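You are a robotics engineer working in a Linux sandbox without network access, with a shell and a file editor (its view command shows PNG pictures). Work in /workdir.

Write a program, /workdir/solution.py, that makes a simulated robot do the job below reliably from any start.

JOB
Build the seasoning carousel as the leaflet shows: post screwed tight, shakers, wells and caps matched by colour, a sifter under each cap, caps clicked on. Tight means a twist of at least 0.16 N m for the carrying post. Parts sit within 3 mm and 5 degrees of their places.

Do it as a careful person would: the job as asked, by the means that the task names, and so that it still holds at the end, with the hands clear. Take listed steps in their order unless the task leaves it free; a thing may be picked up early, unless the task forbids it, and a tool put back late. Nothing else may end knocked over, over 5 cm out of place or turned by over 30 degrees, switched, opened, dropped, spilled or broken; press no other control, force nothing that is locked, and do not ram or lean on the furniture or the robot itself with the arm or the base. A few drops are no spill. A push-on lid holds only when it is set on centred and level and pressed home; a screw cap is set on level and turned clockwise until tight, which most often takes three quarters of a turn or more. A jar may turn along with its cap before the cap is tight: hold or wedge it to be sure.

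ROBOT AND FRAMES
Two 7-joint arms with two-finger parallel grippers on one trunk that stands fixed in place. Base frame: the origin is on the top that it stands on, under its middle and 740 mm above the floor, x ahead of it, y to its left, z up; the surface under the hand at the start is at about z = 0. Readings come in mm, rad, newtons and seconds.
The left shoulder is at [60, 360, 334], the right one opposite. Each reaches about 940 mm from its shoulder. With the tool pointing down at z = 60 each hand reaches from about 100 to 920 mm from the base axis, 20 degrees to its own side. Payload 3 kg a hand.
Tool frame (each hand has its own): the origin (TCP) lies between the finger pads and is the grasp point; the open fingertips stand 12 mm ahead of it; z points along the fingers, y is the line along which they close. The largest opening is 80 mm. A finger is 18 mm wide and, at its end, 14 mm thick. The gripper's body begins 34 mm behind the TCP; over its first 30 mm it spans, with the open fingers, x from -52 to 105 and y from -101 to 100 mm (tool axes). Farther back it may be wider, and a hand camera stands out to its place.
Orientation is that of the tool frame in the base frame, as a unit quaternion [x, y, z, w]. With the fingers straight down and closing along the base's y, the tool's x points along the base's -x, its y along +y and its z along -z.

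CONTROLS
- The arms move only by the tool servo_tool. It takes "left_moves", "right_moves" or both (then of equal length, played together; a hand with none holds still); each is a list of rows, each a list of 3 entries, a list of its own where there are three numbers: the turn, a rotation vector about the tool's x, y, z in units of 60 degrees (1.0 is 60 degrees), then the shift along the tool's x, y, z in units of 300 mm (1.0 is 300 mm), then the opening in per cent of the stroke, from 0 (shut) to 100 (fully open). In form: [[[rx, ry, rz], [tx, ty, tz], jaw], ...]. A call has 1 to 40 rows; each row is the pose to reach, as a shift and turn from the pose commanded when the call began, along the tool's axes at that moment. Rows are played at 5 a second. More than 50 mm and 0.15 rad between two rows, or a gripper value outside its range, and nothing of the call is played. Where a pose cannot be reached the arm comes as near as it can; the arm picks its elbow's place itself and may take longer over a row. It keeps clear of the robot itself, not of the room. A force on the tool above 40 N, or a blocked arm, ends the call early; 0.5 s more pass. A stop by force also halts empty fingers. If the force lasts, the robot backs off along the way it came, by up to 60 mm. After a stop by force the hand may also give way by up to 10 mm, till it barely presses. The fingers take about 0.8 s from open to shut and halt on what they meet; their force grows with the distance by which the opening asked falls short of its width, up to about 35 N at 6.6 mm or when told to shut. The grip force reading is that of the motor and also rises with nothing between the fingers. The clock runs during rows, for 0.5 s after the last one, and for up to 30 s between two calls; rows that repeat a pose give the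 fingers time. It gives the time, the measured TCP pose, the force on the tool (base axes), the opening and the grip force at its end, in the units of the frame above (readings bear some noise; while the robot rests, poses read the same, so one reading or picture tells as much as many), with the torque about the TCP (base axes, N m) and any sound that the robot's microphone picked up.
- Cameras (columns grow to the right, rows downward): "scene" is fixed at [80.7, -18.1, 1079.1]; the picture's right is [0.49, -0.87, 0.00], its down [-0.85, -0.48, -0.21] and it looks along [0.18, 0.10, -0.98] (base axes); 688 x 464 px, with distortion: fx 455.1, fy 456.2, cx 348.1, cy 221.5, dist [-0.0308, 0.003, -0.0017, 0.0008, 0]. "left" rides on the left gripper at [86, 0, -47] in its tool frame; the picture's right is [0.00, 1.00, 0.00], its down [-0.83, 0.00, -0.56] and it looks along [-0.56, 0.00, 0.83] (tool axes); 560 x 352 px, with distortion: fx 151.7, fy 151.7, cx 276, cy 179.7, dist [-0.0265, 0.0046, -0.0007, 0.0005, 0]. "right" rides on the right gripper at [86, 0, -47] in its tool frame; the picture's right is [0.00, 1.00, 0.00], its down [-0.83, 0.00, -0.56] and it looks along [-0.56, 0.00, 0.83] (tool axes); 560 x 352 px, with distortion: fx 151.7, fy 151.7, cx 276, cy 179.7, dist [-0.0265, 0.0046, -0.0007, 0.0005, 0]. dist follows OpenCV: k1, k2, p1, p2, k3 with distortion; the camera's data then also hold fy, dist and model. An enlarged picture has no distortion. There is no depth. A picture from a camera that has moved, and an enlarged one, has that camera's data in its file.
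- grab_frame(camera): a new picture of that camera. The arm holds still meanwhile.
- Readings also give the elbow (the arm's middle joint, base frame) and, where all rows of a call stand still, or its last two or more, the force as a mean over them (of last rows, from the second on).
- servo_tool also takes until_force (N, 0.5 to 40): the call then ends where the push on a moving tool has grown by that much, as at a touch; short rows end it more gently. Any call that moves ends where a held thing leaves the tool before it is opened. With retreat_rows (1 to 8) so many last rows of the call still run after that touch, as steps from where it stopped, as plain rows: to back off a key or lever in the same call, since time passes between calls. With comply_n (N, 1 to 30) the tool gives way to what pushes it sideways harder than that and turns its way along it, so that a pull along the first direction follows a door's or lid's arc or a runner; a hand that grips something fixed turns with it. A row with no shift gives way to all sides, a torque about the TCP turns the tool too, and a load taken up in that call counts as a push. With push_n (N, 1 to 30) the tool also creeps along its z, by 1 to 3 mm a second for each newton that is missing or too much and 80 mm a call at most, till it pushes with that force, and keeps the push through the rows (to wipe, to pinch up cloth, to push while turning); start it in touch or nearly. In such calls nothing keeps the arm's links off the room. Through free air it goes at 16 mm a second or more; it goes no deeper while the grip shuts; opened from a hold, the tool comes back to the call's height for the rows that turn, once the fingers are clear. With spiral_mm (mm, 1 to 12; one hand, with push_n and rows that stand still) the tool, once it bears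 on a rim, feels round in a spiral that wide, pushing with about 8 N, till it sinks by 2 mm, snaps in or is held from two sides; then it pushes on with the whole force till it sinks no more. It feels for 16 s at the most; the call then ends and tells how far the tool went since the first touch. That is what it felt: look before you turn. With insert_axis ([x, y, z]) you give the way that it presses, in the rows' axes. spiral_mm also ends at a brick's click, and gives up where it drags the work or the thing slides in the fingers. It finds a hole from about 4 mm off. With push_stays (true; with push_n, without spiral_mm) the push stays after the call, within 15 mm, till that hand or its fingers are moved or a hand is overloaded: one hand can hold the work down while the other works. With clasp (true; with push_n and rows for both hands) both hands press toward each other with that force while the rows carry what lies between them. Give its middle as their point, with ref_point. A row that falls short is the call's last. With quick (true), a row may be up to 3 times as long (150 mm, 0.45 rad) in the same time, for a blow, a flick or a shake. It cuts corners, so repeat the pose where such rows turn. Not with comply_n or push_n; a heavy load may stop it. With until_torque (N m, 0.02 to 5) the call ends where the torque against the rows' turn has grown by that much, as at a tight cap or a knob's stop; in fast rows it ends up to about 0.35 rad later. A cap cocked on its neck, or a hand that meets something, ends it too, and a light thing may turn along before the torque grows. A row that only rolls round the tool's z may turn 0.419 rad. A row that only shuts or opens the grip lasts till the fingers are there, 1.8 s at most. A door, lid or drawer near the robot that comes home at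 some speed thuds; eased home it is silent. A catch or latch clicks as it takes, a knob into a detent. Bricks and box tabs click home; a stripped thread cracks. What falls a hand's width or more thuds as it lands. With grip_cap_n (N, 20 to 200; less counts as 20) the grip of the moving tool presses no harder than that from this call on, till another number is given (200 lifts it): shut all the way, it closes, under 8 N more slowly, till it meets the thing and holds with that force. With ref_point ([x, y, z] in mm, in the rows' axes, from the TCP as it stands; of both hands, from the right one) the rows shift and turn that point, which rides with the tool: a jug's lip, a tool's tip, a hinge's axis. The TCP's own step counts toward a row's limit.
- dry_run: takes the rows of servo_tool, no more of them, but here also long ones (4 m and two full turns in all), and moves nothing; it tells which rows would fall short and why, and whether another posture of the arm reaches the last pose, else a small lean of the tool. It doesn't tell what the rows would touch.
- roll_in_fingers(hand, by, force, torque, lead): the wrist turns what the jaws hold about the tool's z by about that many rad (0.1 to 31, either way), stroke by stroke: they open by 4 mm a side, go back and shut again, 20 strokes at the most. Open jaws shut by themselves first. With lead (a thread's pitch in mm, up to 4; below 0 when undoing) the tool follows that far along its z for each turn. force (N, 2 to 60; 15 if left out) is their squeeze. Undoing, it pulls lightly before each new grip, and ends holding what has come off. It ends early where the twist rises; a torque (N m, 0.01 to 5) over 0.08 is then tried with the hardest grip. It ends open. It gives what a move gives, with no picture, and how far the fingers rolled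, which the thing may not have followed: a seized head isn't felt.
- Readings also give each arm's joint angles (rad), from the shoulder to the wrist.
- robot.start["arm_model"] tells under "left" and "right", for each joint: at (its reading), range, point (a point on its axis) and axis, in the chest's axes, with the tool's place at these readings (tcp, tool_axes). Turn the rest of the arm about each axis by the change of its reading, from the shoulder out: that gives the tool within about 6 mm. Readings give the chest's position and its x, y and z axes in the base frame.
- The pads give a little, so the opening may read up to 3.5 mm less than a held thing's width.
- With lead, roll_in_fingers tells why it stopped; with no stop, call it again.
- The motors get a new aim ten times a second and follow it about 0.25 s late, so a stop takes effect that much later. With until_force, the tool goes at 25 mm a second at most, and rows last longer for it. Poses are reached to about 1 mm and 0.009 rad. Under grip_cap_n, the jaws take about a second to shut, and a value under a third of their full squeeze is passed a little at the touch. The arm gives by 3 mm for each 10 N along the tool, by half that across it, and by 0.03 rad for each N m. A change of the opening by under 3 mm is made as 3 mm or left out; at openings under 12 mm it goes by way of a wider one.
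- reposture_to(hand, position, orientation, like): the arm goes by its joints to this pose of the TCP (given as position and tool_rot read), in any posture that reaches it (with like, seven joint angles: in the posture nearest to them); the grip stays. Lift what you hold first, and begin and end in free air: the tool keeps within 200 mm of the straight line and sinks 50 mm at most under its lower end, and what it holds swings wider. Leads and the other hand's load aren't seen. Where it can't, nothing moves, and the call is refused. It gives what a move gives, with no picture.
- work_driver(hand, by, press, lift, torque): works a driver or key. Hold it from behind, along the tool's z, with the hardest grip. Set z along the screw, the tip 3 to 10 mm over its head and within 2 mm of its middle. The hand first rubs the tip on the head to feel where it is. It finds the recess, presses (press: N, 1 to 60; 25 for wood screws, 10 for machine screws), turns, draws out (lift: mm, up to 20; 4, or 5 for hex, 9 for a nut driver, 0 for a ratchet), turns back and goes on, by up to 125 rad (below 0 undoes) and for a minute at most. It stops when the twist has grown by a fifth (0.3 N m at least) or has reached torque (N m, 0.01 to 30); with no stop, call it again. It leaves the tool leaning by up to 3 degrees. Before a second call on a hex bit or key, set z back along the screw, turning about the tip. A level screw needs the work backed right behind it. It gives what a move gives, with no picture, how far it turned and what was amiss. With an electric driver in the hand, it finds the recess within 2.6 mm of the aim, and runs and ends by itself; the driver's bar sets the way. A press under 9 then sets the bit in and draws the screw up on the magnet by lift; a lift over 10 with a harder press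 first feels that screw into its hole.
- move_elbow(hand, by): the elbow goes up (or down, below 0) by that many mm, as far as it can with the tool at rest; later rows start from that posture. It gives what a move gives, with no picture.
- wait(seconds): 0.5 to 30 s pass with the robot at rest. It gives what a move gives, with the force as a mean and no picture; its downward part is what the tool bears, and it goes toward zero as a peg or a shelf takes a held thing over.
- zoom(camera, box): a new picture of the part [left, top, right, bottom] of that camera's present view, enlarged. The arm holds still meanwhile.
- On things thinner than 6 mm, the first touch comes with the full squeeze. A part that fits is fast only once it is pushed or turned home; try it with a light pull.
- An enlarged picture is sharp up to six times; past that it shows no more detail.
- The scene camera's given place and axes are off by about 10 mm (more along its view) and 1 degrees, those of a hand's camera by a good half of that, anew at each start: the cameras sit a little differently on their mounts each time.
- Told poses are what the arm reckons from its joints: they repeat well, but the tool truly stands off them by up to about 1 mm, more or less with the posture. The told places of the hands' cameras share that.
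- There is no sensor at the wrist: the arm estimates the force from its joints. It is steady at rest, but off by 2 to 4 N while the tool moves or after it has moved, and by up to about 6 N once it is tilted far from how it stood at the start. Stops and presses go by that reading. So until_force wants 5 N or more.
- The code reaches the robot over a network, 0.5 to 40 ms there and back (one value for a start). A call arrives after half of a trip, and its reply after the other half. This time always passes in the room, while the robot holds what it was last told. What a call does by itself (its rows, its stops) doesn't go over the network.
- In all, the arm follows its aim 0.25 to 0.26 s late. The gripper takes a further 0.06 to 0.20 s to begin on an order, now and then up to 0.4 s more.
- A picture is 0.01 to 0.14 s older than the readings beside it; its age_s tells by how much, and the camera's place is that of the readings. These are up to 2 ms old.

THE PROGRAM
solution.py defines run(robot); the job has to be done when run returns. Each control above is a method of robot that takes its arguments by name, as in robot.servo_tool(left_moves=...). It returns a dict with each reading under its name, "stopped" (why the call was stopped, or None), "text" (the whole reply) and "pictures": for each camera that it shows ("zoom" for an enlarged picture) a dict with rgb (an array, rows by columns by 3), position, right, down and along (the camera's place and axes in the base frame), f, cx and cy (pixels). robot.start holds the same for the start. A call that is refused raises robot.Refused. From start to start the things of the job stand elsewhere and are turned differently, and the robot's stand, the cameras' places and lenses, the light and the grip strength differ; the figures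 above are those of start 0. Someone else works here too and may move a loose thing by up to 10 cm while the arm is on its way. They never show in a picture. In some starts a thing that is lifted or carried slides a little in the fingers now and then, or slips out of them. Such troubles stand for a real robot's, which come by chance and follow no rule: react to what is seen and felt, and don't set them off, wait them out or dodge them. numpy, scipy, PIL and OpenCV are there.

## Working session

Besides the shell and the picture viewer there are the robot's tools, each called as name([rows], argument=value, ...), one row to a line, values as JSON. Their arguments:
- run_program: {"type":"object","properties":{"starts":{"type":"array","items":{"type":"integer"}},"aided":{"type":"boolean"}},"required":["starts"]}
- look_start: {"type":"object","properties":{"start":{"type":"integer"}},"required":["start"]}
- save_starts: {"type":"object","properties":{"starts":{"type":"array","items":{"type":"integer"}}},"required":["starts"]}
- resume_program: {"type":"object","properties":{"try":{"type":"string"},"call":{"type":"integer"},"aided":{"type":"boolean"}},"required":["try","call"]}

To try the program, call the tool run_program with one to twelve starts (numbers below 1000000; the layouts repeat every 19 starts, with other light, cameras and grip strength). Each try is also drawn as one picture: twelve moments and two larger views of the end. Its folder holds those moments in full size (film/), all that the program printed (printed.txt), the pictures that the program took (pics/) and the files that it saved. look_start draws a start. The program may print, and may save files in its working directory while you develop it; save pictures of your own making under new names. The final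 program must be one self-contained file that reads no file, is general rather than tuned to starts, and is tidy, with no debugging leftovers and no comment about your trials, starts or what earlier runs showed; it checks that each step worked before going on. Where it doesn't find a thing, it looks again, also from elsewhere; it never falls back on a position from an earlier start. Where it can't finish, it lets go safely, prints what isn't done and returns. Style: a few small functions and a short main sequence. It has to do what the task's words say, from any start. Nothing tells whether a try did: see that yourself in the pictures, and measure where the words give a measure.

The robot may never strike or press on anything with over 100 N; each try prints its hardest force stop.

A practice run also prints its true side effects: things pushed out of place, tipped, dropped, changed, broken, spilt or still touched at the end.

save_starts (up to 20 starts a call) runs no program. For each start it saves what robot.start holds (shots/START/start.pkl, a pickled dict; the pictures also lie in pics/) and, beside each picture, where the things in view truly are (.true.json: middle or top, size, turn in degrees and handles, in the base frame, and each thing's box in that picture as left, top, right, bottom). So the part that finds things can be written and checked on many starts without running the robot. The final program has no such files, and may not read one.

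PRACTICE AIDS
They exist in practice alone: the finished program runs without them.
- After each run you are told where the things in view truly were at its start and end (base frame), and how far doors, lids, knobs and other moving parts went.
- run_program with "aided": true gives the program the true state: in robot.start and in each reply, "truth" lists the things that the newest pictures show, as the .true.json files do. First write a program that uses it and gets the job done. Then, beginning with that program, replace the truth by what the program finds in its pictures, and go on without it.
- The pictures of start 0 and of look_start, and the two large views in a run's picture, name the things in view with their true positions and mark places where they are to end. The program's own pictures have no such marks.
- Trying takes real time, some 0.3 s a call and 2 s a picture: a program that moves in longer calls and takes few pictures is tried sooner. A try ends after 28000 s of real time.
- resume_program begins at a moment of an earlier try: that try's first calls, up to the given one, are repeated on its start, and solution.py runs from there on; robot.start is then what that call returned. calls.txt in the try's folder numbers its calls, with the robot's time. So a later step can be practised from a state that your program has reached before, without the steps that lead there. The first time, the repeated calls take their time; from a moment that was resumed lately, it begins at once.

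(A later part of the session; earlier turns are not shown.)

```bash
cd /workdir && cat src/f_survey.py src/g_close.py
```

```text
# ---------------------------------------------------------------- looking round

def joint_score(views, outline, bases, slack):
    """An outline's score over those of the views that show each base."""
    total, count = np.zeros(len(bases)), np.full(len(bases), 0.3)
    for view in views:
        shown = view.shows(bases + max(rim[1] for rim in outline.rims) * UP, 20) & view.shows(bases, 20)
        if shown.any():
            total[shown] += outline_score(view, outline, bases[shown], slack=slack)
            count[shown] += 1
    return total / count


def likely_places(views, outline, room, count):
    """The best (score, base) of an outline on the table."""
    xs, ys = np.arange(50, 640, 5), np.arange(room.right, room.left, 5)
    bases = grid(xs, ys, [0])
    score = joint_score(views, outline, bases, 2.5)
    peaks = np.flatnonzero(score == ndimage.maximum_filter(score.reshape(len(xs), -1), 5).ravel())
    places = []
    for peak in peaks[np.argsort(-score[peaks])][:count]:
        near = around(bases[peak], 4, 1)
        fine = joint_score(views, outline, near, 1.0)
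        places.append((fine.max(), near[fine.argmax()]))
    return sorted(places, key=lambda place: -place[0])


def line_scores(views, starts, ends):
    """How well straight edges between pairs of points are seen."""
    def score(lines):
        points = lines[:, :1] + np.linspace(0, 1, 30)[:, None] * lines[:, 1:]
        total, count = 0.0, 5.0
        for view in views:
            shown = view.shows(points)
            total += (edge_match(view, points, lines[:, 1:] / 100, view.blur((starts + ends) / 2, 3.0)) * shown).sum(1)
            count += shown.sum(1)
        return total / count
    return in_chunks(score, np.stack([starts, ends - starts], 1), 3000)


def table_edge(view, side):
    """The y of the first long straight edge to a side (1 or -1) of the arms, or of the last table in view."""
    y, slant = grid(side * np.arange(380, 900, 4), np.arange(-8, 9, 4)).T
    starts, ends = np.c_[np.full(len(y), 170), y - slant, 0 * y], np.c_[np.full(len(y), 480), y + slant, 0 * y]
    score = line_scores([view], starts, ends)
    found = (score > 0.6) | ~view.shows((starts + ends) / 2, 10) | (np.abs(y) == np.abs(y).max())
    return y[found.argmax()]


def find_leaflet(views, room, margin):
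    """Finds the leaflet that leans at the back of the table by its lower edge and its sides."""
    def edges(poses):
        middle, half = poses * [1, 1, 0], LEAFLET_WIDTH / 2 * heading(poses[:, 2] + QUARTER)
        return middle - half, middle + half

    poses = grid(np.arange(400, 640, 5), np.arange(room.right + 200, room.left - 200, 45), np.arange(-0.7, 0.7, 0.02))
    poses = poses[np.argsort(-line_scores(views, *edges(poses)))[:40]]
    poses = (poses + np.arange(-90, 91, 3)[:, None, None] * heading(poses[:, 2] + QUARTER)).reshape(-1, 3)
    rise = 70 * (np.cos(LEAFLET_SLOPE) * heading(poses[:, 2]) + np.sin(LEAFLET_SLOPE) * UP)
    score = 2 * line_scores(views, *edges(poses)) + sum(line_scores(views, end, end + rise) for end in edges(poses))
    if score.max() / 4 > 0.35:
        room.leaflet = (*poses[score.argmax()], LEAFLET_WIDTH + 2 * margin)


def look_from(rig, hand, point, distance, leans, yaws=np.arange(0, 360, 15)):
    """Takes the empty hand to where its camera has a point before it."""
    lens = rig.lens[hand]
    axes = np.array([tool_axes(yaw, lean) for yaw in yaws for lean in leans])
    sight = np.array([0, -0.2, 0.98]) @ lens.axes
    go_to_any(rig, hand, point - axes @ (lens.at + distance * sight), axes)


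def overview(rig, y, x, reach=100):
    """A picture of the table's whole depth, from high above."""
    hand = "left" if y > 0 else "right"
    look_from(rig, hand, np.array([x, y, 0]), 430, [22], [180, 172, 188])
    return photograph(rig, hand, np.array([(x - 280, y - reach, 0), (x + 300, y + reach, 0)]))


def find_foot(view, near, reach):
    """The foot's place as one picture shows it, its height taken from its size."""
    bases = around(near, reach, 2)
    base = bases[outline_score(view, FOOT.outline, bases, slack=2).argmax()]
    sight = (view.eye - base) / norm(view.eye - base)
    bases = np.concatenate([around(base + nearer * sight, 3, 1) for nearer in np.arange(-24, 25, 2)])
    base = bases[outline_score(view, FOOT.outline, bases, slack=0.6).argmax()]
    return fit_outlines(lambda place: [(view, FOOT.outline, place, UP)], base, [5, 5, 8], (1.5, 1.0, 0.7))


def fit_mount(views, bases, high):
    """The error of a camera's mount and the foot's place that make the views agree, and how well they do.

    The arm errs a little differently in the high views than in the low ones.
    """
    def scene(values):
        for view in views:
            view.place(values[:6])
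        return [(view, FOOT.outline, np.append(values[6:8] + up * values[8:], 0), UP) for view, up in zip(views, high)]

    def misses(values):
        gaps = [view.eye + seen @ view.axes - base for (view, _, base, _), seen in zip(scene(values), sights)]
        return np.concatenate([*gaps, (values - start) / spread / 4])

    start, spread = np.r_[np.zeros(6), bases[0][:2], 0, 0], np.array([6, 6, 8, 0.01, 0.01, 0.01, 20, 20, 0.7, 0.7])
    sights = [view.axes @ (base - view.eye) for view, base in zip(views, bases)]
    rough = least_squares(misses, start, x_scale=spread, loss="soft_l1").x
    values, share = fit_outlines(scene, rough, spread, (1.5, 1.0, 0.7, 0.7))
    return values[:6], np.append(values[6:8], 0), share


def calibrate(rig, hand, foot):
    """Finds the error of a camera's mount: the wrist rolls the camera round the foot at two heights."""
    views, bases, high = [], [], []
    axes = tool_axes(np.arange(0, 360, 30), 0)
    for up, offset in enumerate([(0, 0, 150), (50, 0, 290)]):
        go_to_any(rig, hand, np.tile(foot.base + offset, (len(axes), 1)), axes, spare=20)
        for roll in np.linspace(JOINT_LOW[6] + 0.5, JOINT_HIGH[6] - 0.5, 4)[::-1 if up else 1]:
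            try:
                travel(rig, hand, [np.append(rig.joints(hand)[:6], roll)])
            except Trouble:
                continue
            view = photograph(rig, hand, drum(foot.base, 100, 30))
            base, share = find_foot(view, foot.base, 36)
            if share > 0.3:
                views, bases, high = views + [view], bases + [base], high + [up]
    if len(views) < 6:
        raise Trouble(f"the {hand} camera has too few views of the foot")
    rig.mount[hand], foot.base, share = fit_mount(views, bases, high)
    if share < 0.35:
        raise Trouble(f"the {hand} camera's views of the foot do not agree")


def foot_place(views, room):
    score, base = likely_places(views, FOOT.outline, room, 3)[0]
    if score < 0.4:
        raise Trouble("the foot was not found")
    return base


def follow_foot(views, room):
    """While the foot shows, it is seen whether someone has moved it."""
    if not room.find(TURNTABLE, mounted=True):
        shift = foot_place(views, room) - room.find(FOOT, mounted=True)[0].base
        for part in room.mounted() if norm(shift) > 10 else []:
            part.base = part.base + shift


def find_room(rig):
    """Finds the table's edges, the leaflet and the foot."""
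    room, views = rig.room, []
    for y in np.array([150, -150]) + rig.random.uniform(-30, 30):
        views.append(overview(rig, y, 330, 900))
    room.left, room.right = table_edge(views[0], 1), table_edge(views[1], -1)
    find_leaflet(views, room, 80)
    room.parts = [Part(FOOT, foot_place(views, room), mounted=True)]


def pick_out(views, room, wanted):
    """Loose parts that the views show, up to so many of each kind; the surest are taken first."""
    places = [(score + (kind is TURNTABLE), kind, base) for kind, count in wanted.items() if count
              for score, base in likely_places(views, kind.outline, room, count + 14) if score > kind.least_score]
    found = []
    for _, kind, base in sorted(places, key=lambda place: -place[0]):
        taken = [(part.base, part.kind.radius) for part in room.mounted() + found] + ROBOT_FEET
        if (sum(part.kind is kind for part in found) < wanted[kind]
                and all(norm((base - other)[:2]) > radius + min(kind.radius - 8, 40) for other, radius in taken)):
            found.append(Part(kind, base))
    for kind in (SHAKER, CAP):
        coloured = [part for part in found if part.kind is kind]
        names = [name for name in COLOURS if not room.find(kind, name, mounted=True)]
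        for part, name in zip(coloured, deal_colours([paint_of(views, kind, part.base) for part in coloured], names)):
            part.colour = name
    return found


def survey(rig):
    """Looks over the table for all parts that are not mounted yet, again from elsewhere while any is missing."""
    room, views = rig.room, []
    room.clutter = Room.clutter
    wanted = {kind: kind.count - sum(part.kind is kind for part in room.mounted()) for kind in LOOSE_KINDS}
    for x, count in (330, 4), (420, 5), (250, 3):
        for y in np.linspace(room.left - 220, room.right + 220, count) + rig.random.uniform(-25, 25):
            try:
                views.append(overview(rig, y, x))
            except Trouble:
                continue
        with suppress(Trouble):
            follow_foot(views, room)
        found = pick_out(views, room, wanted)
        if len(found) == sum(wanted.values()):
            break
    find_leaflet(views, room, 15)
    room.parts, room.clutter, room.surveyed = room.mounted() + found, 0.0, True
    return views


# ---------------------------------------------------------------- looking closely

SLIDE_DOUBT = np.array([0.03, 0.04, 0.01, 0.01])
SLIDE_PROOF = 0.12


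def locate(view, part, reach=12.0, rise=0.5):
    """Puts a part's base where the picture shows it, near where it was thought to be."""
    outline = part.kind.close_outline
    bases = around(part.base, reach, 1.5)
    bases = around(bases[outline_score(view, outline, bases, slack=1.2).argmax()], 2, 0.5)
    base = bases[outline_score(view, outline, bases, slack=0.4).argmax()]
    base, share = fit_outlines(lambda place: [(view, outline, place, UP)], base, [3, 3, rise], (1.2, 0.8, 0.6))
    if share < 0.5 * part.kind.least_score:
        raise Lost(f"the {part} is not where it was")
    part.base = np.append(base[:2], part.base[2])
    return base


def look_at(rig, hand, part):
    view = photograph(rig, hand, drum(part.base, part.kind.radius + 20, part.kind.height))
    return locate(view, part)


def mark_edges(view, hold, point, axes):
    """The hold with those edges of its part that the picture shows, just where it shows them."""
    base, upright = point + axes @ hold.base, tool_axes(0, hold.lean) @ axes.T
    points, directions, shown = outline_points(hold.part.kind.close_outline, base[None], upright[2], view.eye, 2.5)
    points, directions = points[shown], directions[shown]
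    pixels, normals = edge_lines(view, points, directions)
    edges, _ = edge_pixels(view, pixels, normals, 1.6 * view.scale(point))
    points = points + (edges - pixels) / view.scale(points)[:, None] @ view.axes[:2]
    clear = edge_match(view, points, directions, view.blur(point, 0.5)) > 0.5
    if clear.mean() < 0.25:
        raise Lost(f"the {hold.part} is not seen between the fingers")
    return replace(hold, marks=((points[clear] - base) @ upright.T, directions[clear] @ upright.T))


def fit_hold(view, hold, point, axes):
    """How a part lies now in the fingers of a tool at a pose, and how well its marked edges fit there."""
    def slid(slides):
        upright = tool_axes(0, hold.lean + slides[:, 3])
        return hold.base + (pivot + slides[:, :3]) @ tool_axes(0, hold.lean) - pivot @ upright, upright

    def best(slides, slack):
        bases, upright = slid(slides)
        points, directions = (mark @ upright @ axes.T for mark in hold.marks)
        match = edge_match(view, point + bases[:, None] @ axes.T + points, directions, view.blur(point, slack)).mean(1)
        k = (match - norm(slides * SLIDE_DOUBT)).argmax()
        return slides[k], match[k]

    pivot = (hold.part.kind.tips + 8) * UP
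    fine = grid(np.arange(-1.5, 1.6, 0.5), [-0.5, 0, 0.5], np.arange(-1.5, 1.6, 0.5), np.arange(-3, 3.1))
    rough, _ = best(grid(np.arange(-6, 6.1, 1.5), [0], np.arange(-15, 9.1, 1.5), np.arange(-15, 15.1, 3)), 1.0)
    slide, match = best(rough + fine, 0.5)
    staying = best(fine / 2, 0.5)[1]
    if match < staying + SLIDE_PROOF:
        return hold, staying
    return replace(hold, base=slid(slide[None])[0][0], lean=hold.lean + slide[3]), match


def hold_picture(rig, hand):
    """A picture of the held part, with its hold and the tool's pose."""
    hold, point, axes = rig.hold[hand], rig.point(hand), rig.axes(hand)
    corners = (hold.balls()[:, None, :3] + 20 * np.r_[np.eye(3), -np.eye(3)]).reshape(-1, 3)
    return photograph(rig, hand, point + corners @ axes.T), hold, point, axes


def look_at_hold(rig, hand):
    """Measures whether the part has slid in the fingers since it was taken."""
    hold, match = fit_hold(*hold_picture(rig, hand))
    if match < 0.2:
        raise Trouble(f"the {hold.part} lies askew in the fingers")
    rig.hold[hand] = hold


def find_wells(rig):
    """Finds the five wells of the mounted turntable and their colours."""
    table = rig.room.find(TURNTABLE, mounted=True)[0]
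    hand = "left" if table.base[1] < 0 else "right"
    look_from(rig, hand, table.base, 300, [22, 10, 34])
    view = photograph(rig, hand, drum(table.base, TURNTABLE.radius + 20, TURNTABLE.height))
    locate(view, table)
    rings = table.base + WELL_CIRCLE * heading(np.radians(np.arange(360)))
    score = outline_score(view, WELL.outline, rings).reshape(5, 72).mean(0)
    if score.max() < 0.4:
        raise Trouble("the wells were not found")
    bases = rings[score.argmax()::72]
    colours = deal_colours([paint_of([view], WELL, base) for base in bases])
    rig.room.parts += [Part(WELL, base, colour, True) for base, colour in zip(bases, colours)]


def carry_along(room, moved, was):
    """A mounted part was seen to have moved: the turntable has turned, or the foot has slid."""
    centre = room.find(FOOT, mounted=True)[0].base
    spin = np.eye(3)
    if moved.colour:
        spin = turn(2, np.angle(complex(*(moved.base - centre)[:2]) / complex(*(was - centre)[:2])))
    shift = moved.base - centre - spin @ (was - centre)
    for part in room.mounted():
        if part is not moved:
            part.base = centre + shift + spin @ (part.base - centre)


def look_at_seat(rig, hand, under):
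    """Measures the place of the mounted part that the next one goes on."""
    was = under.base
    look_at(rig, hand, under)
    carry_along(rig.room, under, was)
```

```bash
cd /workdir && cat src/h_plan.py src/i_hands.py
```

```text
# ---------------------------------------------------------------- planning a move

BACK_OFF = 75.0
SPARE_GAP = 10.0
ELBOW_ROOM = 330.0
ALL_YAWS = np.arange(0, 360, 7.5)
BETWEEN_ARMS = np.array([330.0, 0.0, 0.0])
# For each lean of the fingers: its cost, the least height of the fingertips, and how far the part is ahead of the tool.
Lean = namedtuple("Lean", "cost tips ahead")
LEANS = {0: Lean(0.0, 1.5, 0), -15: Lean(0.2, 1.5, 0), 15: Lean(0.2, 1.5, 0), 30: Lean(0.3, 1.5, 0),
         45: Lean(0.7, 1.5, 2), 52: Lean(1.2, 1.5, 4), 57: Lean(2.2, 6.7, 10)}
Move = namedtuple("Move", "cost hand hold pick place")


def tip_depth(lean):
    """How far the lowest corner of leaning fingers lies under the tool's point."""
    return 12 * np.cos(np.radians(lean)) + 9 * abs(np.sin(np.radians(lean)))


def planned_hold(part, lean, seat=True):
    """For a move on the table the fingers take a low part as far down as they can."""
    tips = part.kind.tips if seat or part.kind.height > 25 else LEANS[lean].tips
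    return Hold(part, np.array([LEANS[lean].ahead, 0, -tips - tip_depth(lean)]) @ tool_axes(0, lean), lean)


def hold_cost(hold):
    """Leaning fingers have only their corners on a low part."""
    covered = hold.part.kind.height + hold.base @ hold.axis() + 15
    return LEANS[hold.lean].cost + 3 * (hold.lean > 30 and covered < 10)


def stops(hold, base, axes):
    """The tool's points with the part at a base: there, straight over it, and backed off for a look."""
    grip = base - axes @ hold.base
    over = grip + hold.part.kind.lift * UP
    return grip, over, over - BACK_OFF * axes[..., 2]


def glide_gaps(rig, hand, hold, q, load=NO_LOAD, keep=14.0):
    """The least gaps along runs of postures (n by steps by 7), with the fingers open round the part."""
    gaps = rig.gaps(hand, q.reshape(-1, 7), hold.part.kind.width + SPARE_GAP, load, (hold.part,), keep, PARKED)
    return np.reshape(gaps, (2, *q.shape[:2])).min(2)


def glide_in(hand, q, hold, base, axes):
    """The postures passed from q by way of the stop over a base down to it."""
    grip, over, _ = stops(hold, base, axes)
    above = follow(hand, q, over, axes, 4)
    return np.concatenate([q[:, None], above, follow(hand, above[:, -1], grip, axes, 3)], 1)


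def hidden(rig, hand, kind, base, points, axes):
    """At which poses of the tool a taller part stands between the camera and a part at a base."""
    top, share = base + kind.height * UP, np.linspace(0, 0.7, 8)
    eyes = (points + axes @ rig.lens[hand].at)[:, None]
    taller = [solid for part in rig.room.parts for solid in part.solids() if solid[-1] > top[2] + 20]
    return cylinder_gap(eyes + share[:, None] * (top - eyes), share * kind.radius, taller) < 0


def reaches(rig, hand, hold, base, yaws=ALL_YAWS, most=250):
    """Postures at the look stop from which the hand can glide in to the base, and what each costs."""
    axes = tool_axes(yaws, hold.lean)
    grip, over, back = stops(hold, base, axes)
    q, index = postures(hand, grip, axes, 24)
    if len(q):
        arm, parts = glide_gaps(rig, hand, hold, q[:, None])
        good = rig.random.permutation(np.flatnonzero((arm > 1) & (parts > 2)))[:most]
        q, index = q[good], index[good]
    if not len(q):
        return q, np.zeros(0)
    for stop in (over, back):
        q = follow(hand, q, stop[index], axes[index], 3)[:, -1]
    run = glide_in(hand, q, hold, base, axes[index])
    swing = np.abs(np.diff(run, axis=1)).max((1, 2))
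    arm, parts = glide_gaps(rig, hand, hold, run)
    loaded = glide_gaps(rig, hand, hold, run[:, :4], hold.balls())[1]
    end_arm, end_parts = rig.gaps(hand, q, FULL_GAP, hold.balls(), (hold.part,), other=PARKED)
    good = (arm > 1) & (parts > 2) & (loaded > 4) & (end_arm > 1) & (end_parts > 8) & (swing < 0.22)
    good &= norm(tool_pose(hand, q)[0] - back[index]) < 2
    cost = 0.06 * (25 - np.minimum(arm, end_arm)).clip(0) + 0.2 * (12 - parts).clip(0) + 3 * swing
    cost += sum(1.5 * hidden(rig, hand, hold.part.kind, base, stop, axes)[index] for stop in (grip, back))
    cost += sum(2 * (joint_distance(q, failed) < 1) for failed in rig.shunned[hand])
    return q[good], cost[good]


def pair_up(rig, hand, hold, picks, places):
    """The cheapest pick and place between which there is a way for the part; None if there is none."""
    (pick_q, pick_cost), (place_q, place_cost) = picks, places
    cost = (pick_cost + 0.1 * joint_distance(rig.joints(hand), pick_q))[:, None] + place_cost
    cost += 0.5 * joint_distance(pick_q[:, None], place_q)
    for _ in range(3 if cost.size else 0):
        i, j = np.unravel_index(cost.argmin(), cost.shape)
        if plan_way(rig, hand, pick_q[i], place_q[j], hold.balls(), PARKED):
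            return Move(cost[i, j], hand, hold, pick_q[i], place_q[j])
        cost[np.ix_(joint_distance(pick_q[i], pick_q) < 1, joint_distance(place_q[j], place_q) < 1)] += 10
    return None


def grips(part, goal):
    """The (likely cost, hand, hold) to take a part to a goal with, the cheapest first."""
    def guess(hand, hold):
        away = [norm((base - ARM_FOOT * MIRROR[hand])[:2]) for base in (part.base, goal)]
        return hold_cost(hold) + sum(max(abs(d - 480) - 200, 0) for d in away) / 150

    seat = goal[2] > 0
    holds = [planned_hold(part, lean, seat) for lean in LEANS if abs(lean) <= min(part.kind.most_lean, 52 if seat else 90)]
    return sorted([(guess(hand, hold), hand, hold) for hand in HANDS for hold in holds], key=lambda grip: grip[0])


def plan_move(rig, part, goal):
    """A hand, a hold and postures that take a part to a goal in one go; None if there are none."""
    best = None
    for guess, hand, hold in grips(part, goal):
        if best and best.cost < guess + 1.2:
            break
        picks = reaches(rig, hand, hold, part.base)
        move = len(picks[0]) and pair_up(rig, hand, hold, picks, reaches(rig, hand, hold, goal))
        if move and (not best or move.cost + hold_cost(hold) < best.cost):
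            best = move._replace(cost=move.cost + hold_cost(hold))
    return best


def take_costs(rig, part, among):
    """For one grip after the other, what it costs to get at a part among other parts."""
    for _, hand, hold in grips(part, part.base):
        with rig.room.supposing(among):
            cost = reaches(rig, hand, hold, part.base)[1]
        yield cost.min(initial=np.inf) + hold_cost(hold)


def can_take(rig, part, among, most=np.inf):
    return any(cost < most for cost in take_costs(rig, part, among))


def hemmed_in(rig, part):
    """Whether a part stands in the carousel's place, or will be much harder to get at beside it."""
    carousel = Part(CAROUSEL, rig.room.find(FOOT, mounted=True)[0].base)
    gap = norm((part.base - carousel.base)[:2]) - CAROUSEL.radius - part.kind.radius
    if gap < 12 or gap > 150 or can_take(rig, part, [carousel], 2.5):
        return gap < 12
    return not can_take(rig, part, [carousel], min(take_costs(rig, part, [])) + 1)


def blockers(rig, part):
    """The loose parts that have to go before a hand can get at a part."""
    if can_take(rig, part, rig.room.parts):
        return []
    near = [other for other in rig.room.loose() if other is not part and norm(other.base - part.base) < ELBOW_ROOM]
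    staying = [other for other in rig.room.parts if other not in near]
    if not can_take(rig, part, staying):
        raise Trouble(f"the {part} is out of reach")
    for other in sorted(near, key=lambda other: -norm(other.base - part.base)):
        if can_take(rig, part, staying + [other]):
            staying.append(other)
    return [other for other in near if other not in staying]


def free_spots(room, part, near, clear_of=()):
    """Bare places on the table for a part, the roomy and near ones first, out of the way to some others."""
    spots = grid(np.arange(180, 540, 20), np.arange(room.right + 100, room.left - 100, 20), [0])
    balls, radii = spots[:, None] + 12 * UP, np.array([part.kind.radius])
    foot = room.find(FOOT, mounted=True)[0]
    gap = np.minimum.reduce([room.part_gap(balls, radii, (part,)), room.fixed_gap(balls, radii) - 30,
                             norm(spots - foot.base) - CAROUSEL.radius - part.kind.radius - 15])
    from_arms = np.min([norm(spots - place) for place, _ in ROBOT_FEET[1:]], 0)
    cost = norm(spots - near) / 200 + (60 - gap).clip(0) / 15 + (300 - from_arms).clip(0) / 40
    cost += sum((ELBOW_ROOM - norm(spots - other.base)).clip(0) / 20 for other in clear_of)
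    chosen = []
    for k in np.argsort(cost):
        if gap[k] > 12 and all(norm(spots[k] - other) > 70 for other in chosen + [part.base]):
            chosen.append(spots[k])
    return chosen[:8]


# ---------------------------------------------------------------- handling

TOUCH, GUARD = 7.0, 12.0
CAP_SNAP = 2.0


def holds(rig, hand):
    return rig.hold[hand] is not None and -5 < rig.width(hand) - rig.hold[hand].part.kind.width < 2.5


def check_held(rig, hand):
    if rig.hold[hand] and not holds(rig, hand):
        rig.room.shaken = True
        raise Lost(f"the {rig.hold[hand].part} is not held")


def approach(rig, hand, point, axes):
    """A slow glide that is to meet nothing."""
    reply = rig.glide(hand, point, axes, 5.0, until_force=GUARD)
    check_held(rig, hand)
    if reply["stopped"]:
        raise Lost(f"the {hand} hand met something")
    if norm(rig.point(hand) - point) > 4:
        raise Trouble(f"the {hand} hand fell short")


@contextmanager
def close_work(rig, hand, postures):
    """Goes to a look stop; whatever happens then, the hand rises straight up and comes back there."""
    park(rig, OTHER[hand])
    rig.shunned[hand].append(postures[0])
    travel(rig, hand, postures)
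    check_held(rig, hand)
    stop, axes = rig.point(hand), rig.axes(hand)
    try:
        yield
        rig.shunned[hand].pop()
    finally:
        for _ in range(3):
            rise = stop[2] + BACK_OFF * axes[2, 2] - rig.point(hand)[2]
            if rise > 3:
                rig.glide(hand, rig.point(hand) + rise * UP, step=8.0)
        for _ in range(3):
            if norm(stop - rig.point(hand)) > 5:
                rig.glide(hand, stop, axes, 15.0)


def way_in(rig, hand, hold, base):
    """The tool's axes and its stops at and over a base, if the hand can glide there from where it is."""
    axes = tool_axes(rig.yaw(hand), hold.lean)
    run = glide_in(hand, rig.joints(hand)[None], hold, base, axes)
    arm, parts = glide_gaps(rig, hand, hold, run, keep=0.0)
    if arm[0] < -8 or parts[0] < -1:
        raise Trouble(f"no clear way in for the {hold.part}")
    return axes, *stops(hold, base, axes)[:2]


def hover(rig, hand, hold):
    """Brings the open fingers straight over a part; gives the tool's point and axes for the grip."""
    axes, grip, over = way_in(rig, hand, hold, hold.part.base)
    rig.jaw[hand] = hold.part.kind.width + SPARE_GAP
    if norm(over - rig.point(hand)) > 1.5:
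        approach(rig, hand, over, axes)
    return grip, axes


def grasp(rig, hand, hold):
    approach(rig, hand, *hover(rig, hand, hold))
    rig.set_jaw(hand, 0)
    rig.hold[hand] = hold
    try:
        check_held(rig, hand)
        if not hold.tilt:
            rig.hold[hand] = mark_edges(*hold_picture(rig, hand))
    except Trouble:
        let_go(rig, hand)
        raise


def pick(rig, move):
    hand, part = move.hand, move.hold.part
    with close_work(rig, hand, [move.pick] * 2):
        look_at(rig, hand, part)
        hover(rig, hand, move.hold)
        look_at(rig, hand, part)
        grasp(rig, hand, move.hold)
        rig.room.parts.remove(part)
    check_held(rig, hand)


def held_base(rig, hand):
    return rig.point(hand) + rig.axes(hand) @ rig.hold[hand].base


def lower(rig, hand, base, beyond=4.0):
    """Takes the held part down to a base, and so far beyond, till it touches."""
    axes, grip, over = way_in(rig, hand, rig.hold[hand], base)
    approach(rig, hand, over, axes)
    rig.glide(hand, grip - beyond * UP, axes, 2.0, until_force=TOUCH)
    check_held(rig, hand)


def feel_in(rig, hand, base):
    """Feels for the seat in a small spiral, and goes on down to a base."""
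    rig.glide(hand, rig.point(hand), rest=2, push_n=8, spiral_mm=3, insert_axis=(-rig.axes(hand)[2]).tolist())
    rest = held_base(rig, hand)[2] - base[2]
    if rest > 1:
        rig.glide(hand, rig.point(hand) - (rest + 4) * UP, step=2.0, until_force=TOUCH)
    check_held(rig, hand)


def is_down(rig, hand, base):
    return held_base(rig, hand)[2] < base[2] + 2.5


def has_arrived(rig, hand, base):
    """Whether the held part is down at a base, as a new picture shows it."""
    look_at_hold(rig, hand)
    return is_down(rig, hand, base)


def let_go(rig, hand):
    """Opens the fingers; the part is taken to stay where it was held."""
    part = rig.hold[hand].part
    part.base = held_base(rig, hand)
    rig.set_jaw(hand, part.kind.width + SPARE_GAP)
    rig.hold[hand] = None
    if part not in rig.room.parts:
        rig.room.parts.append(part)


def slide_on(rig, hand, seat):
    lower(rig, hand, seat)
    if has_arrived(rig, hand, seat):
        return True
    feel_in(rig, hand, seat)
    return has_arrived(rig, hand, seat)


def thread_on(rig, hand, seat):
    """Tries the bearing at places round the spindle till it slips over the shoulder."""
    for offset in [0, *1.1 * heading(np.arange(5) * 0.8 * np.pi)]:
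        lower(rig, hand, seat + offset, 0.0)
        if has_arrived(rig, hand, seat):
            return True
    return False


def screw_on(rig, hand, seat):
    """Screws the post down tight; if it does not get there, it is unscrewed and held again."""
    lower(rig, hand, seat)
    rig.jaw[hand] = POST.width + SPARE_GAP
    for _ in range(3):
        if "torque asked" in rig.call("roll_in_fingers", hand=hand, by=31, force=20, torque=0.3, lead=1.25)["text"]:
            with suppress(Trouble):
                if has_arrived(rig, hand, seat):
                    return True
            break
    rig.call("roll_in_fingers", hand=hand, by=-31, force=40, lead=-1.25)
    rig.set_jaw(hand, 0)
    return False


def click_on(rig, hand, seat):
    """Presses the cap down till it snaps. The arm yields most along the tool, so it aims that way too."""
    snaps, rim = rig.snaps, seat + CAP_SNAP * UP
    lower(rig, hand, rim)
    if not is_down(rig, hand, rim):
        feel_in(rig, hand, rim)
    along = rig.axes(hand)[:, 2]
    press = along * -along[2] - UP
    for _ in range(12):
        if rig.snaps > snaps or not is_down(rig, hand, rim) or rig.read[hand + "_ft_force"][2] > 29:
            break
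        rig.glide(hand, rig.point(hand) + 1.5 * press / norm(press), rest=2)
        check_held(rig, hand)
    return rig.snaps > snaps


FITTINGS = {BEARING: thread_on, POST: screw_on, CAP: click_on}


def seat_of(room, kind, colour):
    """The mounted part that a kind goes on, and the base at which it is let go there."""
    under = room.find(kind.under, colour, mounted=True)[0]
    return under, under.base + (kind.rise + kind.drop) * UP


def mount(rig, move, colour):
    """Picks a part up and puts it in its seat. What is not fastened there is looked at once it is let go."""
    hand, part, kind = move.hand, move.hold.part, move.hold.part.kind
    under = seat_of(rig.room, kind, colour)[0]
    pick(rig, move)
    for _ in range(3):
        with close_work(rig, hand, [move.place] * 2):
            if kind is not TURNTABLE:
                look_at_seat(rig, hand, under)
            look_at_hold(rig, hand)
            if FITTINGS.get(kind, slide_on)(rig, hand, seat_of(rig.room, kind, colour)[1]):
                let_go(rig, hand)
                break
    else:
        raise Trouble(f"the {part} does not go into its seat")
    seat = under.base + kind.rise * UP
    part.base = left = np.append(part.base[:2], seat[2])
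    if kind not in (POST, CAP) and norm(look_at(rig, hand, part) - left) > 7:
        raise Lost(f"the {part} does not sit in its seat")
    part.colour, part.mounted = colour, True
    carry_along(rig.room, part, seat)


def put_down(rig, hand, spot, postures):
    """Sets the held part down at a spot on the table, or wherever it touches on the way down."""
    part = rig.hold[hand].part
    with close_work(rig, hand, postures):
        if rig.hold[hand].marks:
            with suppress(Trouble):
                look_at_hold(rig, hand)
        with suppress(Lost):
            lower(rig, hand, spot, 6.0)
        let_go(rig, hand)
    part.base = part.base * [1, 1, 0]
    look_at(rig, hand, part)


def set_aside(rig, part, near, clear_of=()):
    """Moves a part to a bare place, and before it the parts that are in the way."""
    for other in blockers(rig, part) if len(clear_of) < 2 else []:
        set_aside(rig, other, other.base, (*clear_of, part))
    for spot in free_spots(rig.room, part, near, clear_of):
        move = plan_move(rig, part, spot)
        if move:
            pick(rig, move)
            return put_down(rig, move.hand, spot, [move.place] * 2)
    raise Trouble(f"the {part} cannot be set aside")


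def free_hand(rig, hand):
    """Sets down what a hand still holds, and opens it."""
    if holds(rig, hand):
        hold = rig.hold[hand]
        for spot in free_spots(rig.room, hold.part, rig.point(hand) * [1, 1, 0]):
            q, cost = reaches(rig, hand, hold, spot)
            if len(q):
                put_down(rig, hand, spot, q[np.argsort(cost + joint_distance(rig.joints(hand), q))][:20:4])
                break
        else:
            raise Trouble(f"there is no place to set the {hold.part} down")
    elif rig.hold[hand]:
        rig.hold[hand], rig.room.shaken, rig.room.surveyed = None, True, False
    if rig.jaw[hand] < FULL_GAP:
        rig.set_jaw(hand, FULL_GAP)


def make_room(rig):
    """Moves the parts that the carousel would cover or hem in, the tall ones first."""
    for part in sorted(rig.room.loose(), key=lambda part: -part.kind.height):
        if part.kind is not TURNTABLE and hemmed_in(rig, part):
            set_aside(rig, part, (part.base + BETWEEN_ARMS) / 2)


def next_move(rig, kind, colour):
    """Plans a part's move to its seat; where that is awkward, the part is first brought nearer."""
    seat = seat_of(rig.room, kind, colour)[1]
    if not rig.room.find(kind, colour):
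        raise Lost(f"no {kind.name} was found")
    part = min(rig.room.find(kind, colour), key=lambda part: norm(part.base - seat))
    move = plan_move(rig, part, seat)
    if not move or move.cost > 4.5 and norm(part.base - BETWEEN_ARMS) > 200:
        set_aside(rig, part, BETWEEN_ARMS)
        move = plan_move(rig, part, seat)
    if not move:
        raise Trouble(f"the {part} cannot be brought to its seat")
    return move
```

```bash
cd /workdir && cat src/j_strays.py src/k_steps.py src/z_main.py
```

```text
# ---------------------------------------------------------------- parts that have fallen

# A fallen part may lie any way up. Its pose is its middle and its axis, six numbers in all.
TUMBLED = {
    BEARING: Outline([(26, 9, 20, 160), (8.7, 8.5, 20, 160), (26, 3, 20, 70)], []),
    TURNTABLE: TURNTABLE.outline,
    POST: Outline([(13, 108, -45, 180), (16, 104.8, -60, 130), (15.9, 87.7, -130, 88), (12, 14, -80, 80),
                   (12, 0, -180, 70)], [(16, 89, 104), (7, 18, 82), (12, 1, 13)]),
    SHAKER: Outline([(23.2, 17.7, -82, 82), (23.2, 45.8, -82, 82), (21.5, 51.9, -82, 180), (21.5, 3, -180, 82),
                     (20.5, 68, -82, 180)], [(23.2, 18, 45), (21.5, 4, 17), (20.5, 57, 68)]),
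    SIFTER: Outline([(20.5, 14.3, -88, 180), (20.5, 8, -180, 88), (16.5, 0.5, -180, 55), (1.75, 15, 20, 160)],
                    [(20.5, 8, 15)]),
    CAP: Outline([(24.6, 22.3, -88, 180), (24.6, 0, -180, 88), (21.5, 0, -170, -10)], [(24.7, 1, 22)]),
}


def extent(kind, axis, direction):
    """How far a part reaches from its middle in a direction."""
    along = (axis @ direction)[..., None]
    radius, *ends = np.array(kind.solids).T
    return np.max([(end - kind.height / 2) * along + radius * np.sqrt(np.abs(1 - along ** 2)) for end in ends], (0, -1))


def pose_scores(views, kind, poses, slack):
    """How much of a part's outline the views show at each pose."""
    def score(some):
        bases = some[:, :3] - kind.height / 2 * some[:, 3:]
        points, directions, shown = outline_points(TUMBLED[kind], bases, some[:, 3:], view.eye, 2 + 2 * slack)
        return 2 * ((edge_match(view, points, directions, blur) - 0.15) * shown).mean(1)

    total, count = np.zeros(len(poses)), np.full(len(poses), 0.3)
    for view in views:
        shown = view.shows(poses[:, :3], 20)
        if shown.any():
            blur = view.blur(poses[shown, :3], slack)
            total[shown] += in_chunks(score, poses[shown], 500)
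            count[shown] += 1
    return total / count


def possible(room, kind, poses):
    """The poses that rest on the table or by another part, and are sunk into nothing."""
    def gaps(points):
        return np.array([cylinder_gap(points, size, solids), room.fixed_gap(points, size)])

    solids, size = [solid for part in room.parts for solid in part.solids() if solid[2] > 10], np.zeros(1)
    solids += [(*place[:2], radius + 10, 0, 300) for place, radius in ROBOT_FEET]
    gap, fixed = in_chunks(gaps, poses[:, None, :3] + 7 * UP, 5000)
    lowest = poses[:, 2] - extent(kind, poses[:, 3:], -UP)
    resting = (lowest < 3) | (gap < np.hypot(kind.radius, kind.height / 2) + 7)
    return poses[(gap > 0) & (fixed > 0) & (lowest > -3) & resting]


def best_poses(rig, views, kind, poses, slacks):
    """Tries ever nearer poses round the best ones; gives the best for each place, and their scores."""
    def fittest(poses, slack, count):
        poses = possible(rig.room, kind, poses)
        if not len(poses):
            raise Lost(f"no {kind.name} can lie there")
        scores = pose_scores(views, kind, poses, slack)
        order = np.argsort(-scores)[:3000]
        niches = np.round(poses[order] * [0.03, 0.03, 0.03, 0.8, 0.8, 0.8])
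        order = order[np.sort(np.unique(niches, axis=0, return_index=True)[1])[:count]]
        return poses[order], scores[order]

    known = [part for part in rig.room.parts if part.kind in (POST, SHAKER, SIFTER, CAP)]
    for view in views:
        view.cover([drum(part.base, part.kind.radius + 2, part.kind.height + 1) for part in known])
    poses, scores = fittest(poses, slacks[0], 60)
    for slack in slacks:
        spread = np.repeat([slack, 2.5 * slack / max(kind.height, 2 * kind.radius)], 3)
        near = poses + spread * rig.random.normal(size=(4000 // len(poses), len(poses), 6))
        near[..., 3:] *= rig.random.choice([1, -1], near.shape[:2], p=[0.8, 0.2])[..., None] / norm(near[..., 3:])[..., None]
        poses, scores = fittest(np.r_[poses, near.reshape(-1, 6)], slack, int(12 * slack))
    return poses, scores


def search_table(rig, kind, views, count=200000):
    """The likeliest places of a part that stands or lies on the table or on another part."""
    room, random = rig.room, rig.random
    places, floor = random.uniform([40, room.right], [680, room.left], (count, 2)), np.zeros(count)
    for x, y, radius, _, top in (solid for part in room.parts for solid in part.solids()):
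        floor = np.maximum(floor, top * ((norm(places - [x, y]) < radius + 5) & (random.random(count) < 0.7)))
    tilt = np.radians(random.choice([0, 25, 90, 180], (count, 1), p=[0.1, 0.15, 0.7, 0.05]))
    axes = np.sin(tilt) * heading(random.uniform(0, 2 * np.pi, count)) + np.cos(tilt) * UP
    poses = np.c_[places, floor + extent(kind, axes, -UP), axes]
    middles = []
    for pose, score in zip(*best_poses(rig, views, kind, poses, (4, 3, 2.5, 2, 1.5))):
        if score > 0.15 and all(norm(pose[:3] - other) > 30 for other in middles):
            middles.append(pose[:3])
    return middles[:3]


def measure_stray(rig, kind, near):
    """The pose of a part near a point, from close views all round, and these views."""
    hand, views = min(HANDS, key=lambda hand: abs(norm(near - ARM_FOOT * MIRROR[hand]) - 450)), []
    for yaw in range(45, 360, 90):
        with suppress(Trouble):
            look_from(rig, hand, near, 240, [-10, 0], yaw + np.arange(-30, 31, 15))
            views.append(photograph(rig, hand, drum(near - 40 * UP, kind.radius + 60, 80)))
    poses = np.c_[rig.random.normal(near, 10, (30000, 3)), Rotation.random(30000, rig.random).apply(UP)]
    under = [part for part in rig.room.mounted() if part.colour and norm((part.base - near)[:2]) < 3]
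    with rig.room.supposing([part for part in rig.room.parts if part not in under]):
        poses, scores = best_poses(rig, views, kind, poses, (3, 2.5, 2, 1.5, 1, 0.7, 0.5))
    if len(views) < 2 or scores[0] < 0.38:
        raise Lost(f"no {kind.name} lies there")
    return poses[0], views


def stray_holds(part, pose):
    """The (cost, hold, yaws) with which the fingers close across a part at a pose."""
    kind, middle, axis = part.kind, pose[:3], pose[3:]
    waist, lowest = min(kind.tips + 11, kind.height - 4), max(middle[2] - extent(kind, axis, -UP), 0)
    free_yaws = ALL_YAWS[np.sin(np.radians(ALL_YAWS / 2)) * norm(axis[:2]) * max(waist, 14) < 1]
    for side, (lean, (cost, tips, ahead)) in itertools.product((0, 180), {-30: LEANS[45]._replace(ahead=0), **LEANS}.items()):
        yaw = np.degrees(np.arctan2(axis[1], axis[0])) + side
        axes, point = tool_axes(yaw, lean), part.base + waist * axis - ahead * heading(np.radians(yaw))
        point[2] = max(point[2], lowest + 1 + tips + tip_depth(lean))
        if extent(kind, axis, -axes[:, 2]) + (point - middle) @ axes[:, 2] < 32:
            upright = np.degrees(np.arctan2(axis @ axes[:, 0], -axis @ axes[:, 2]))
            yield cost, Hold(part, (part.base - point) @ axes, lean, upright - lean), yaw + free_yaws


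def turned_holds(hold):
    """The (cost, hold, height of its base) to let a held part go: upright if possible, else on its side."""
    kind, upright = hold.part.kind, hold.lean + hold.tilt
    gripper = np.r_[BALLS[BALL_LINK == 8], finger_balls(kind.width)]
    for tilt in np.copysign([0, kind.settles / 2, kind.settles, 90, 180], upright):
        turned = replace(hold, lean=upright - tilt, tilt=tilt)
        axes = tool_axes(0, turned.lean)
        axis = axes @ hold.axis()
        resting = extent(kind, axis, -UP) - kind.height / 2 * axis[2]
        drop = max(2.5 - ((gripper[:, :3] - hold.base) @ axes[2] - gripper[:, 3]).min() - resting, 0)
        if -60 < turned.lean < 95 and drop < 3 + kind.settles / 3:
            yield abs(tilt) / 45 + 3 * (abs(tilt) > kind.settles) + drop / 10, turned, resting + drop


def plan_turn(rig, part, pose):
    """A move that takes a fallen part to a bare place and turns it toward upright, and the hold and goal there."""
    spots, options = free_spots(rig.room, part, (pose[:3] * [1, 1, 0] + BETWEEN_ARMS) / 2)[:3], []
    for (cost, hold, yaws), hand in itertools.product(stray_holds(part, pose), HANDS):
        picks = reaches(rig, hand, hold, part.base, yaws)
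        options += [(cost + more + picks[1].min(), hand, hold, picks, turned, height)
                    for more, turned, height in turned_holds(hold) if len(picks[1])]
    for (_, hand, hold, picks, turned, height), spot in itertools.product(sorted(options, key=lambda o: o[0]), spots):
        move = pair_up(rig, hand, hold, picks, reaches(rig, hand, turned, spot + height * UP))
        if move:
            return move, turned, spot + height * UP
    raise Trouble(f"the fallen {part} is out of reach")


def turn_over(rig, part, pose):
    """Moves a fallen part and turns it toward upright; gives the point at which to look for it then."""
    move, turned, goal = plan_turn(rig, part, pose)
    hand = move.hand
    with close_work(rig, hand, [move.pick] * 2):
        grasp(rig, hand, move.hold)
    rig.hold[hand] = turned
    with close_work(rig, hand, [move.place] * 2):
        lower(rig, hand, goal, 1.5)
        middle = held_base(rig, hand) + part.kind.height / 2 * rig.axes(hand) @ turned.axis()
        let_go(rig, hand)
    free_hand(rig, hand)
    rig.room.parts.remove(part)
    return np.append(middle[:2], min(middle[2], max(part.kind.height / 2, 20)))


def open_seats(room, kind):
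    """For each colour whose seat is ready for a part of a kind, that part as it would sit there."""
    return [Part(kind, under.base + kind.rise * UP, under.colour, True) for under in room.find(kind.under, mounted=True)
            if not room.find(kind, under.colour, mounted=True)]


def see_to(rig, kind, near):
    """Turns a fallen part till it stands on the table, unless it has fallen just into its seat."""
    room = rig.room
    for _ in range(5):
        pose, views = measure_stray(rig, kind, near)
        part = Part(kind, pose[:3] - kind.height / 2 * pose[3:])
        if kind.paint:
            names = [name for name in COLOURS if not room.find(kind, name) + room.find(kind, name, mounted=True)]
            part.colour = deal_colours(paint_of(views, kind, part.base), names)[0]
        seats = [seat for seat in open_seats(room, kind) if kind not in (POST, CAP) and part.colour in ("", seat.colour)]
        for standing in seats + [replace(part, base=part.base * [1, 1, 0])]:
            if pose[5] > 0.995 and abs(part.base - standing.base)[2] < 2.5 and norm(part.base - standing.base) < 6:
                return room.parts.append(standing)
        near = turn_over(rig, part, pose)
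    raise Trouble(f"the {part} does not stand up")


def recover(rig, kind, places):
    """Looks for a fallen part at one place after the other; tells whether it was found."""
    for near in places:
        with suppress(Lost):
            see_to(rig, kind, near)
            return True
    return False


def take_stock(rig, colour):
    """Surveys the table. After a fall, what stands at a new place is looked at closely; what is missing is searched for."""
    room, known = rig.room, rig.room.loose()
    views = survey(rig)
    for part in room.loose() if room.shaken else []:
        if all(old.kind is not part.kind or norm(old.base - part.base) > 8 for old in known):
            room.parts.remove(part)
            recover(rig, part.kind, [part.middle()])
    for kind in LOOSE_KINDS:
        for _ in range(room.missing(kind)):
            seats = [seat.middle() for seat in open_seats(room, kind) if seat.colour == colour]
            recover(rig, kind, search_table(rig, kind, views) + seats)


# ---------------------------------------------------------------- the job

STEPS = [(BEARING, ""), (TURNTABLE, ""), (POST, "")] + list(itertools.product((SHAKER, SIFTER, CAP), COLOURS))


def persist(attempts, action, *arguments):
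    for _ in range(attempts - 1):
        with suppress(Trouble):
            return action(*arguments)
    return action(*arguments)


def get_ready(rig):
    find_room(rig)
    for hand in ("right", "left"):
        persist(2, calibrate, rig, hand, rig.room.parts[0])


def fit_part(rig, kind, colour):
    """One try at a step of the leaflet; a part that has gone astray calls for a new look over the table."""
    try:
        for hand in HANDS:
            free_hand(rig, hand)
        if not rig.room.surveyed:
            take_stock(rig, colour)
        if rig.room.find(kind, colour, mounted=True):
            return
        if kind is TURNTABLE:
            make_room(rig)
        if kind is SHAKER and not rig.room.find(WELL, mounted=True):
            find_wells(rig)
        mount(rig, next_move(rig, kind, colour), colour)
    except Lost:
        rig.room.surveyed = False
        raise


def stand_clear(rig):
    for action, hand in itertools.product((free_hand, park), HANDS):
        with suppress(Trouble):
            persist(3, action, rig, hand)


def run(robot):
    rig, steps = Rig(robot), list(STEPS)
    try:
        persist(3, get_ready, rig)
        while steps:
            persist(7, fit_part, rig, *steps[0])
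            del steps[0]
        print("The carousel is built.")
    except Trouble as trouble:
        print(f"Stopped: {trouble}. Not fitted:", ", ".join(f"{colour} {kind.name}".strip() for kind, colour in steps))
    finally:
        stand_clear(rig)
```

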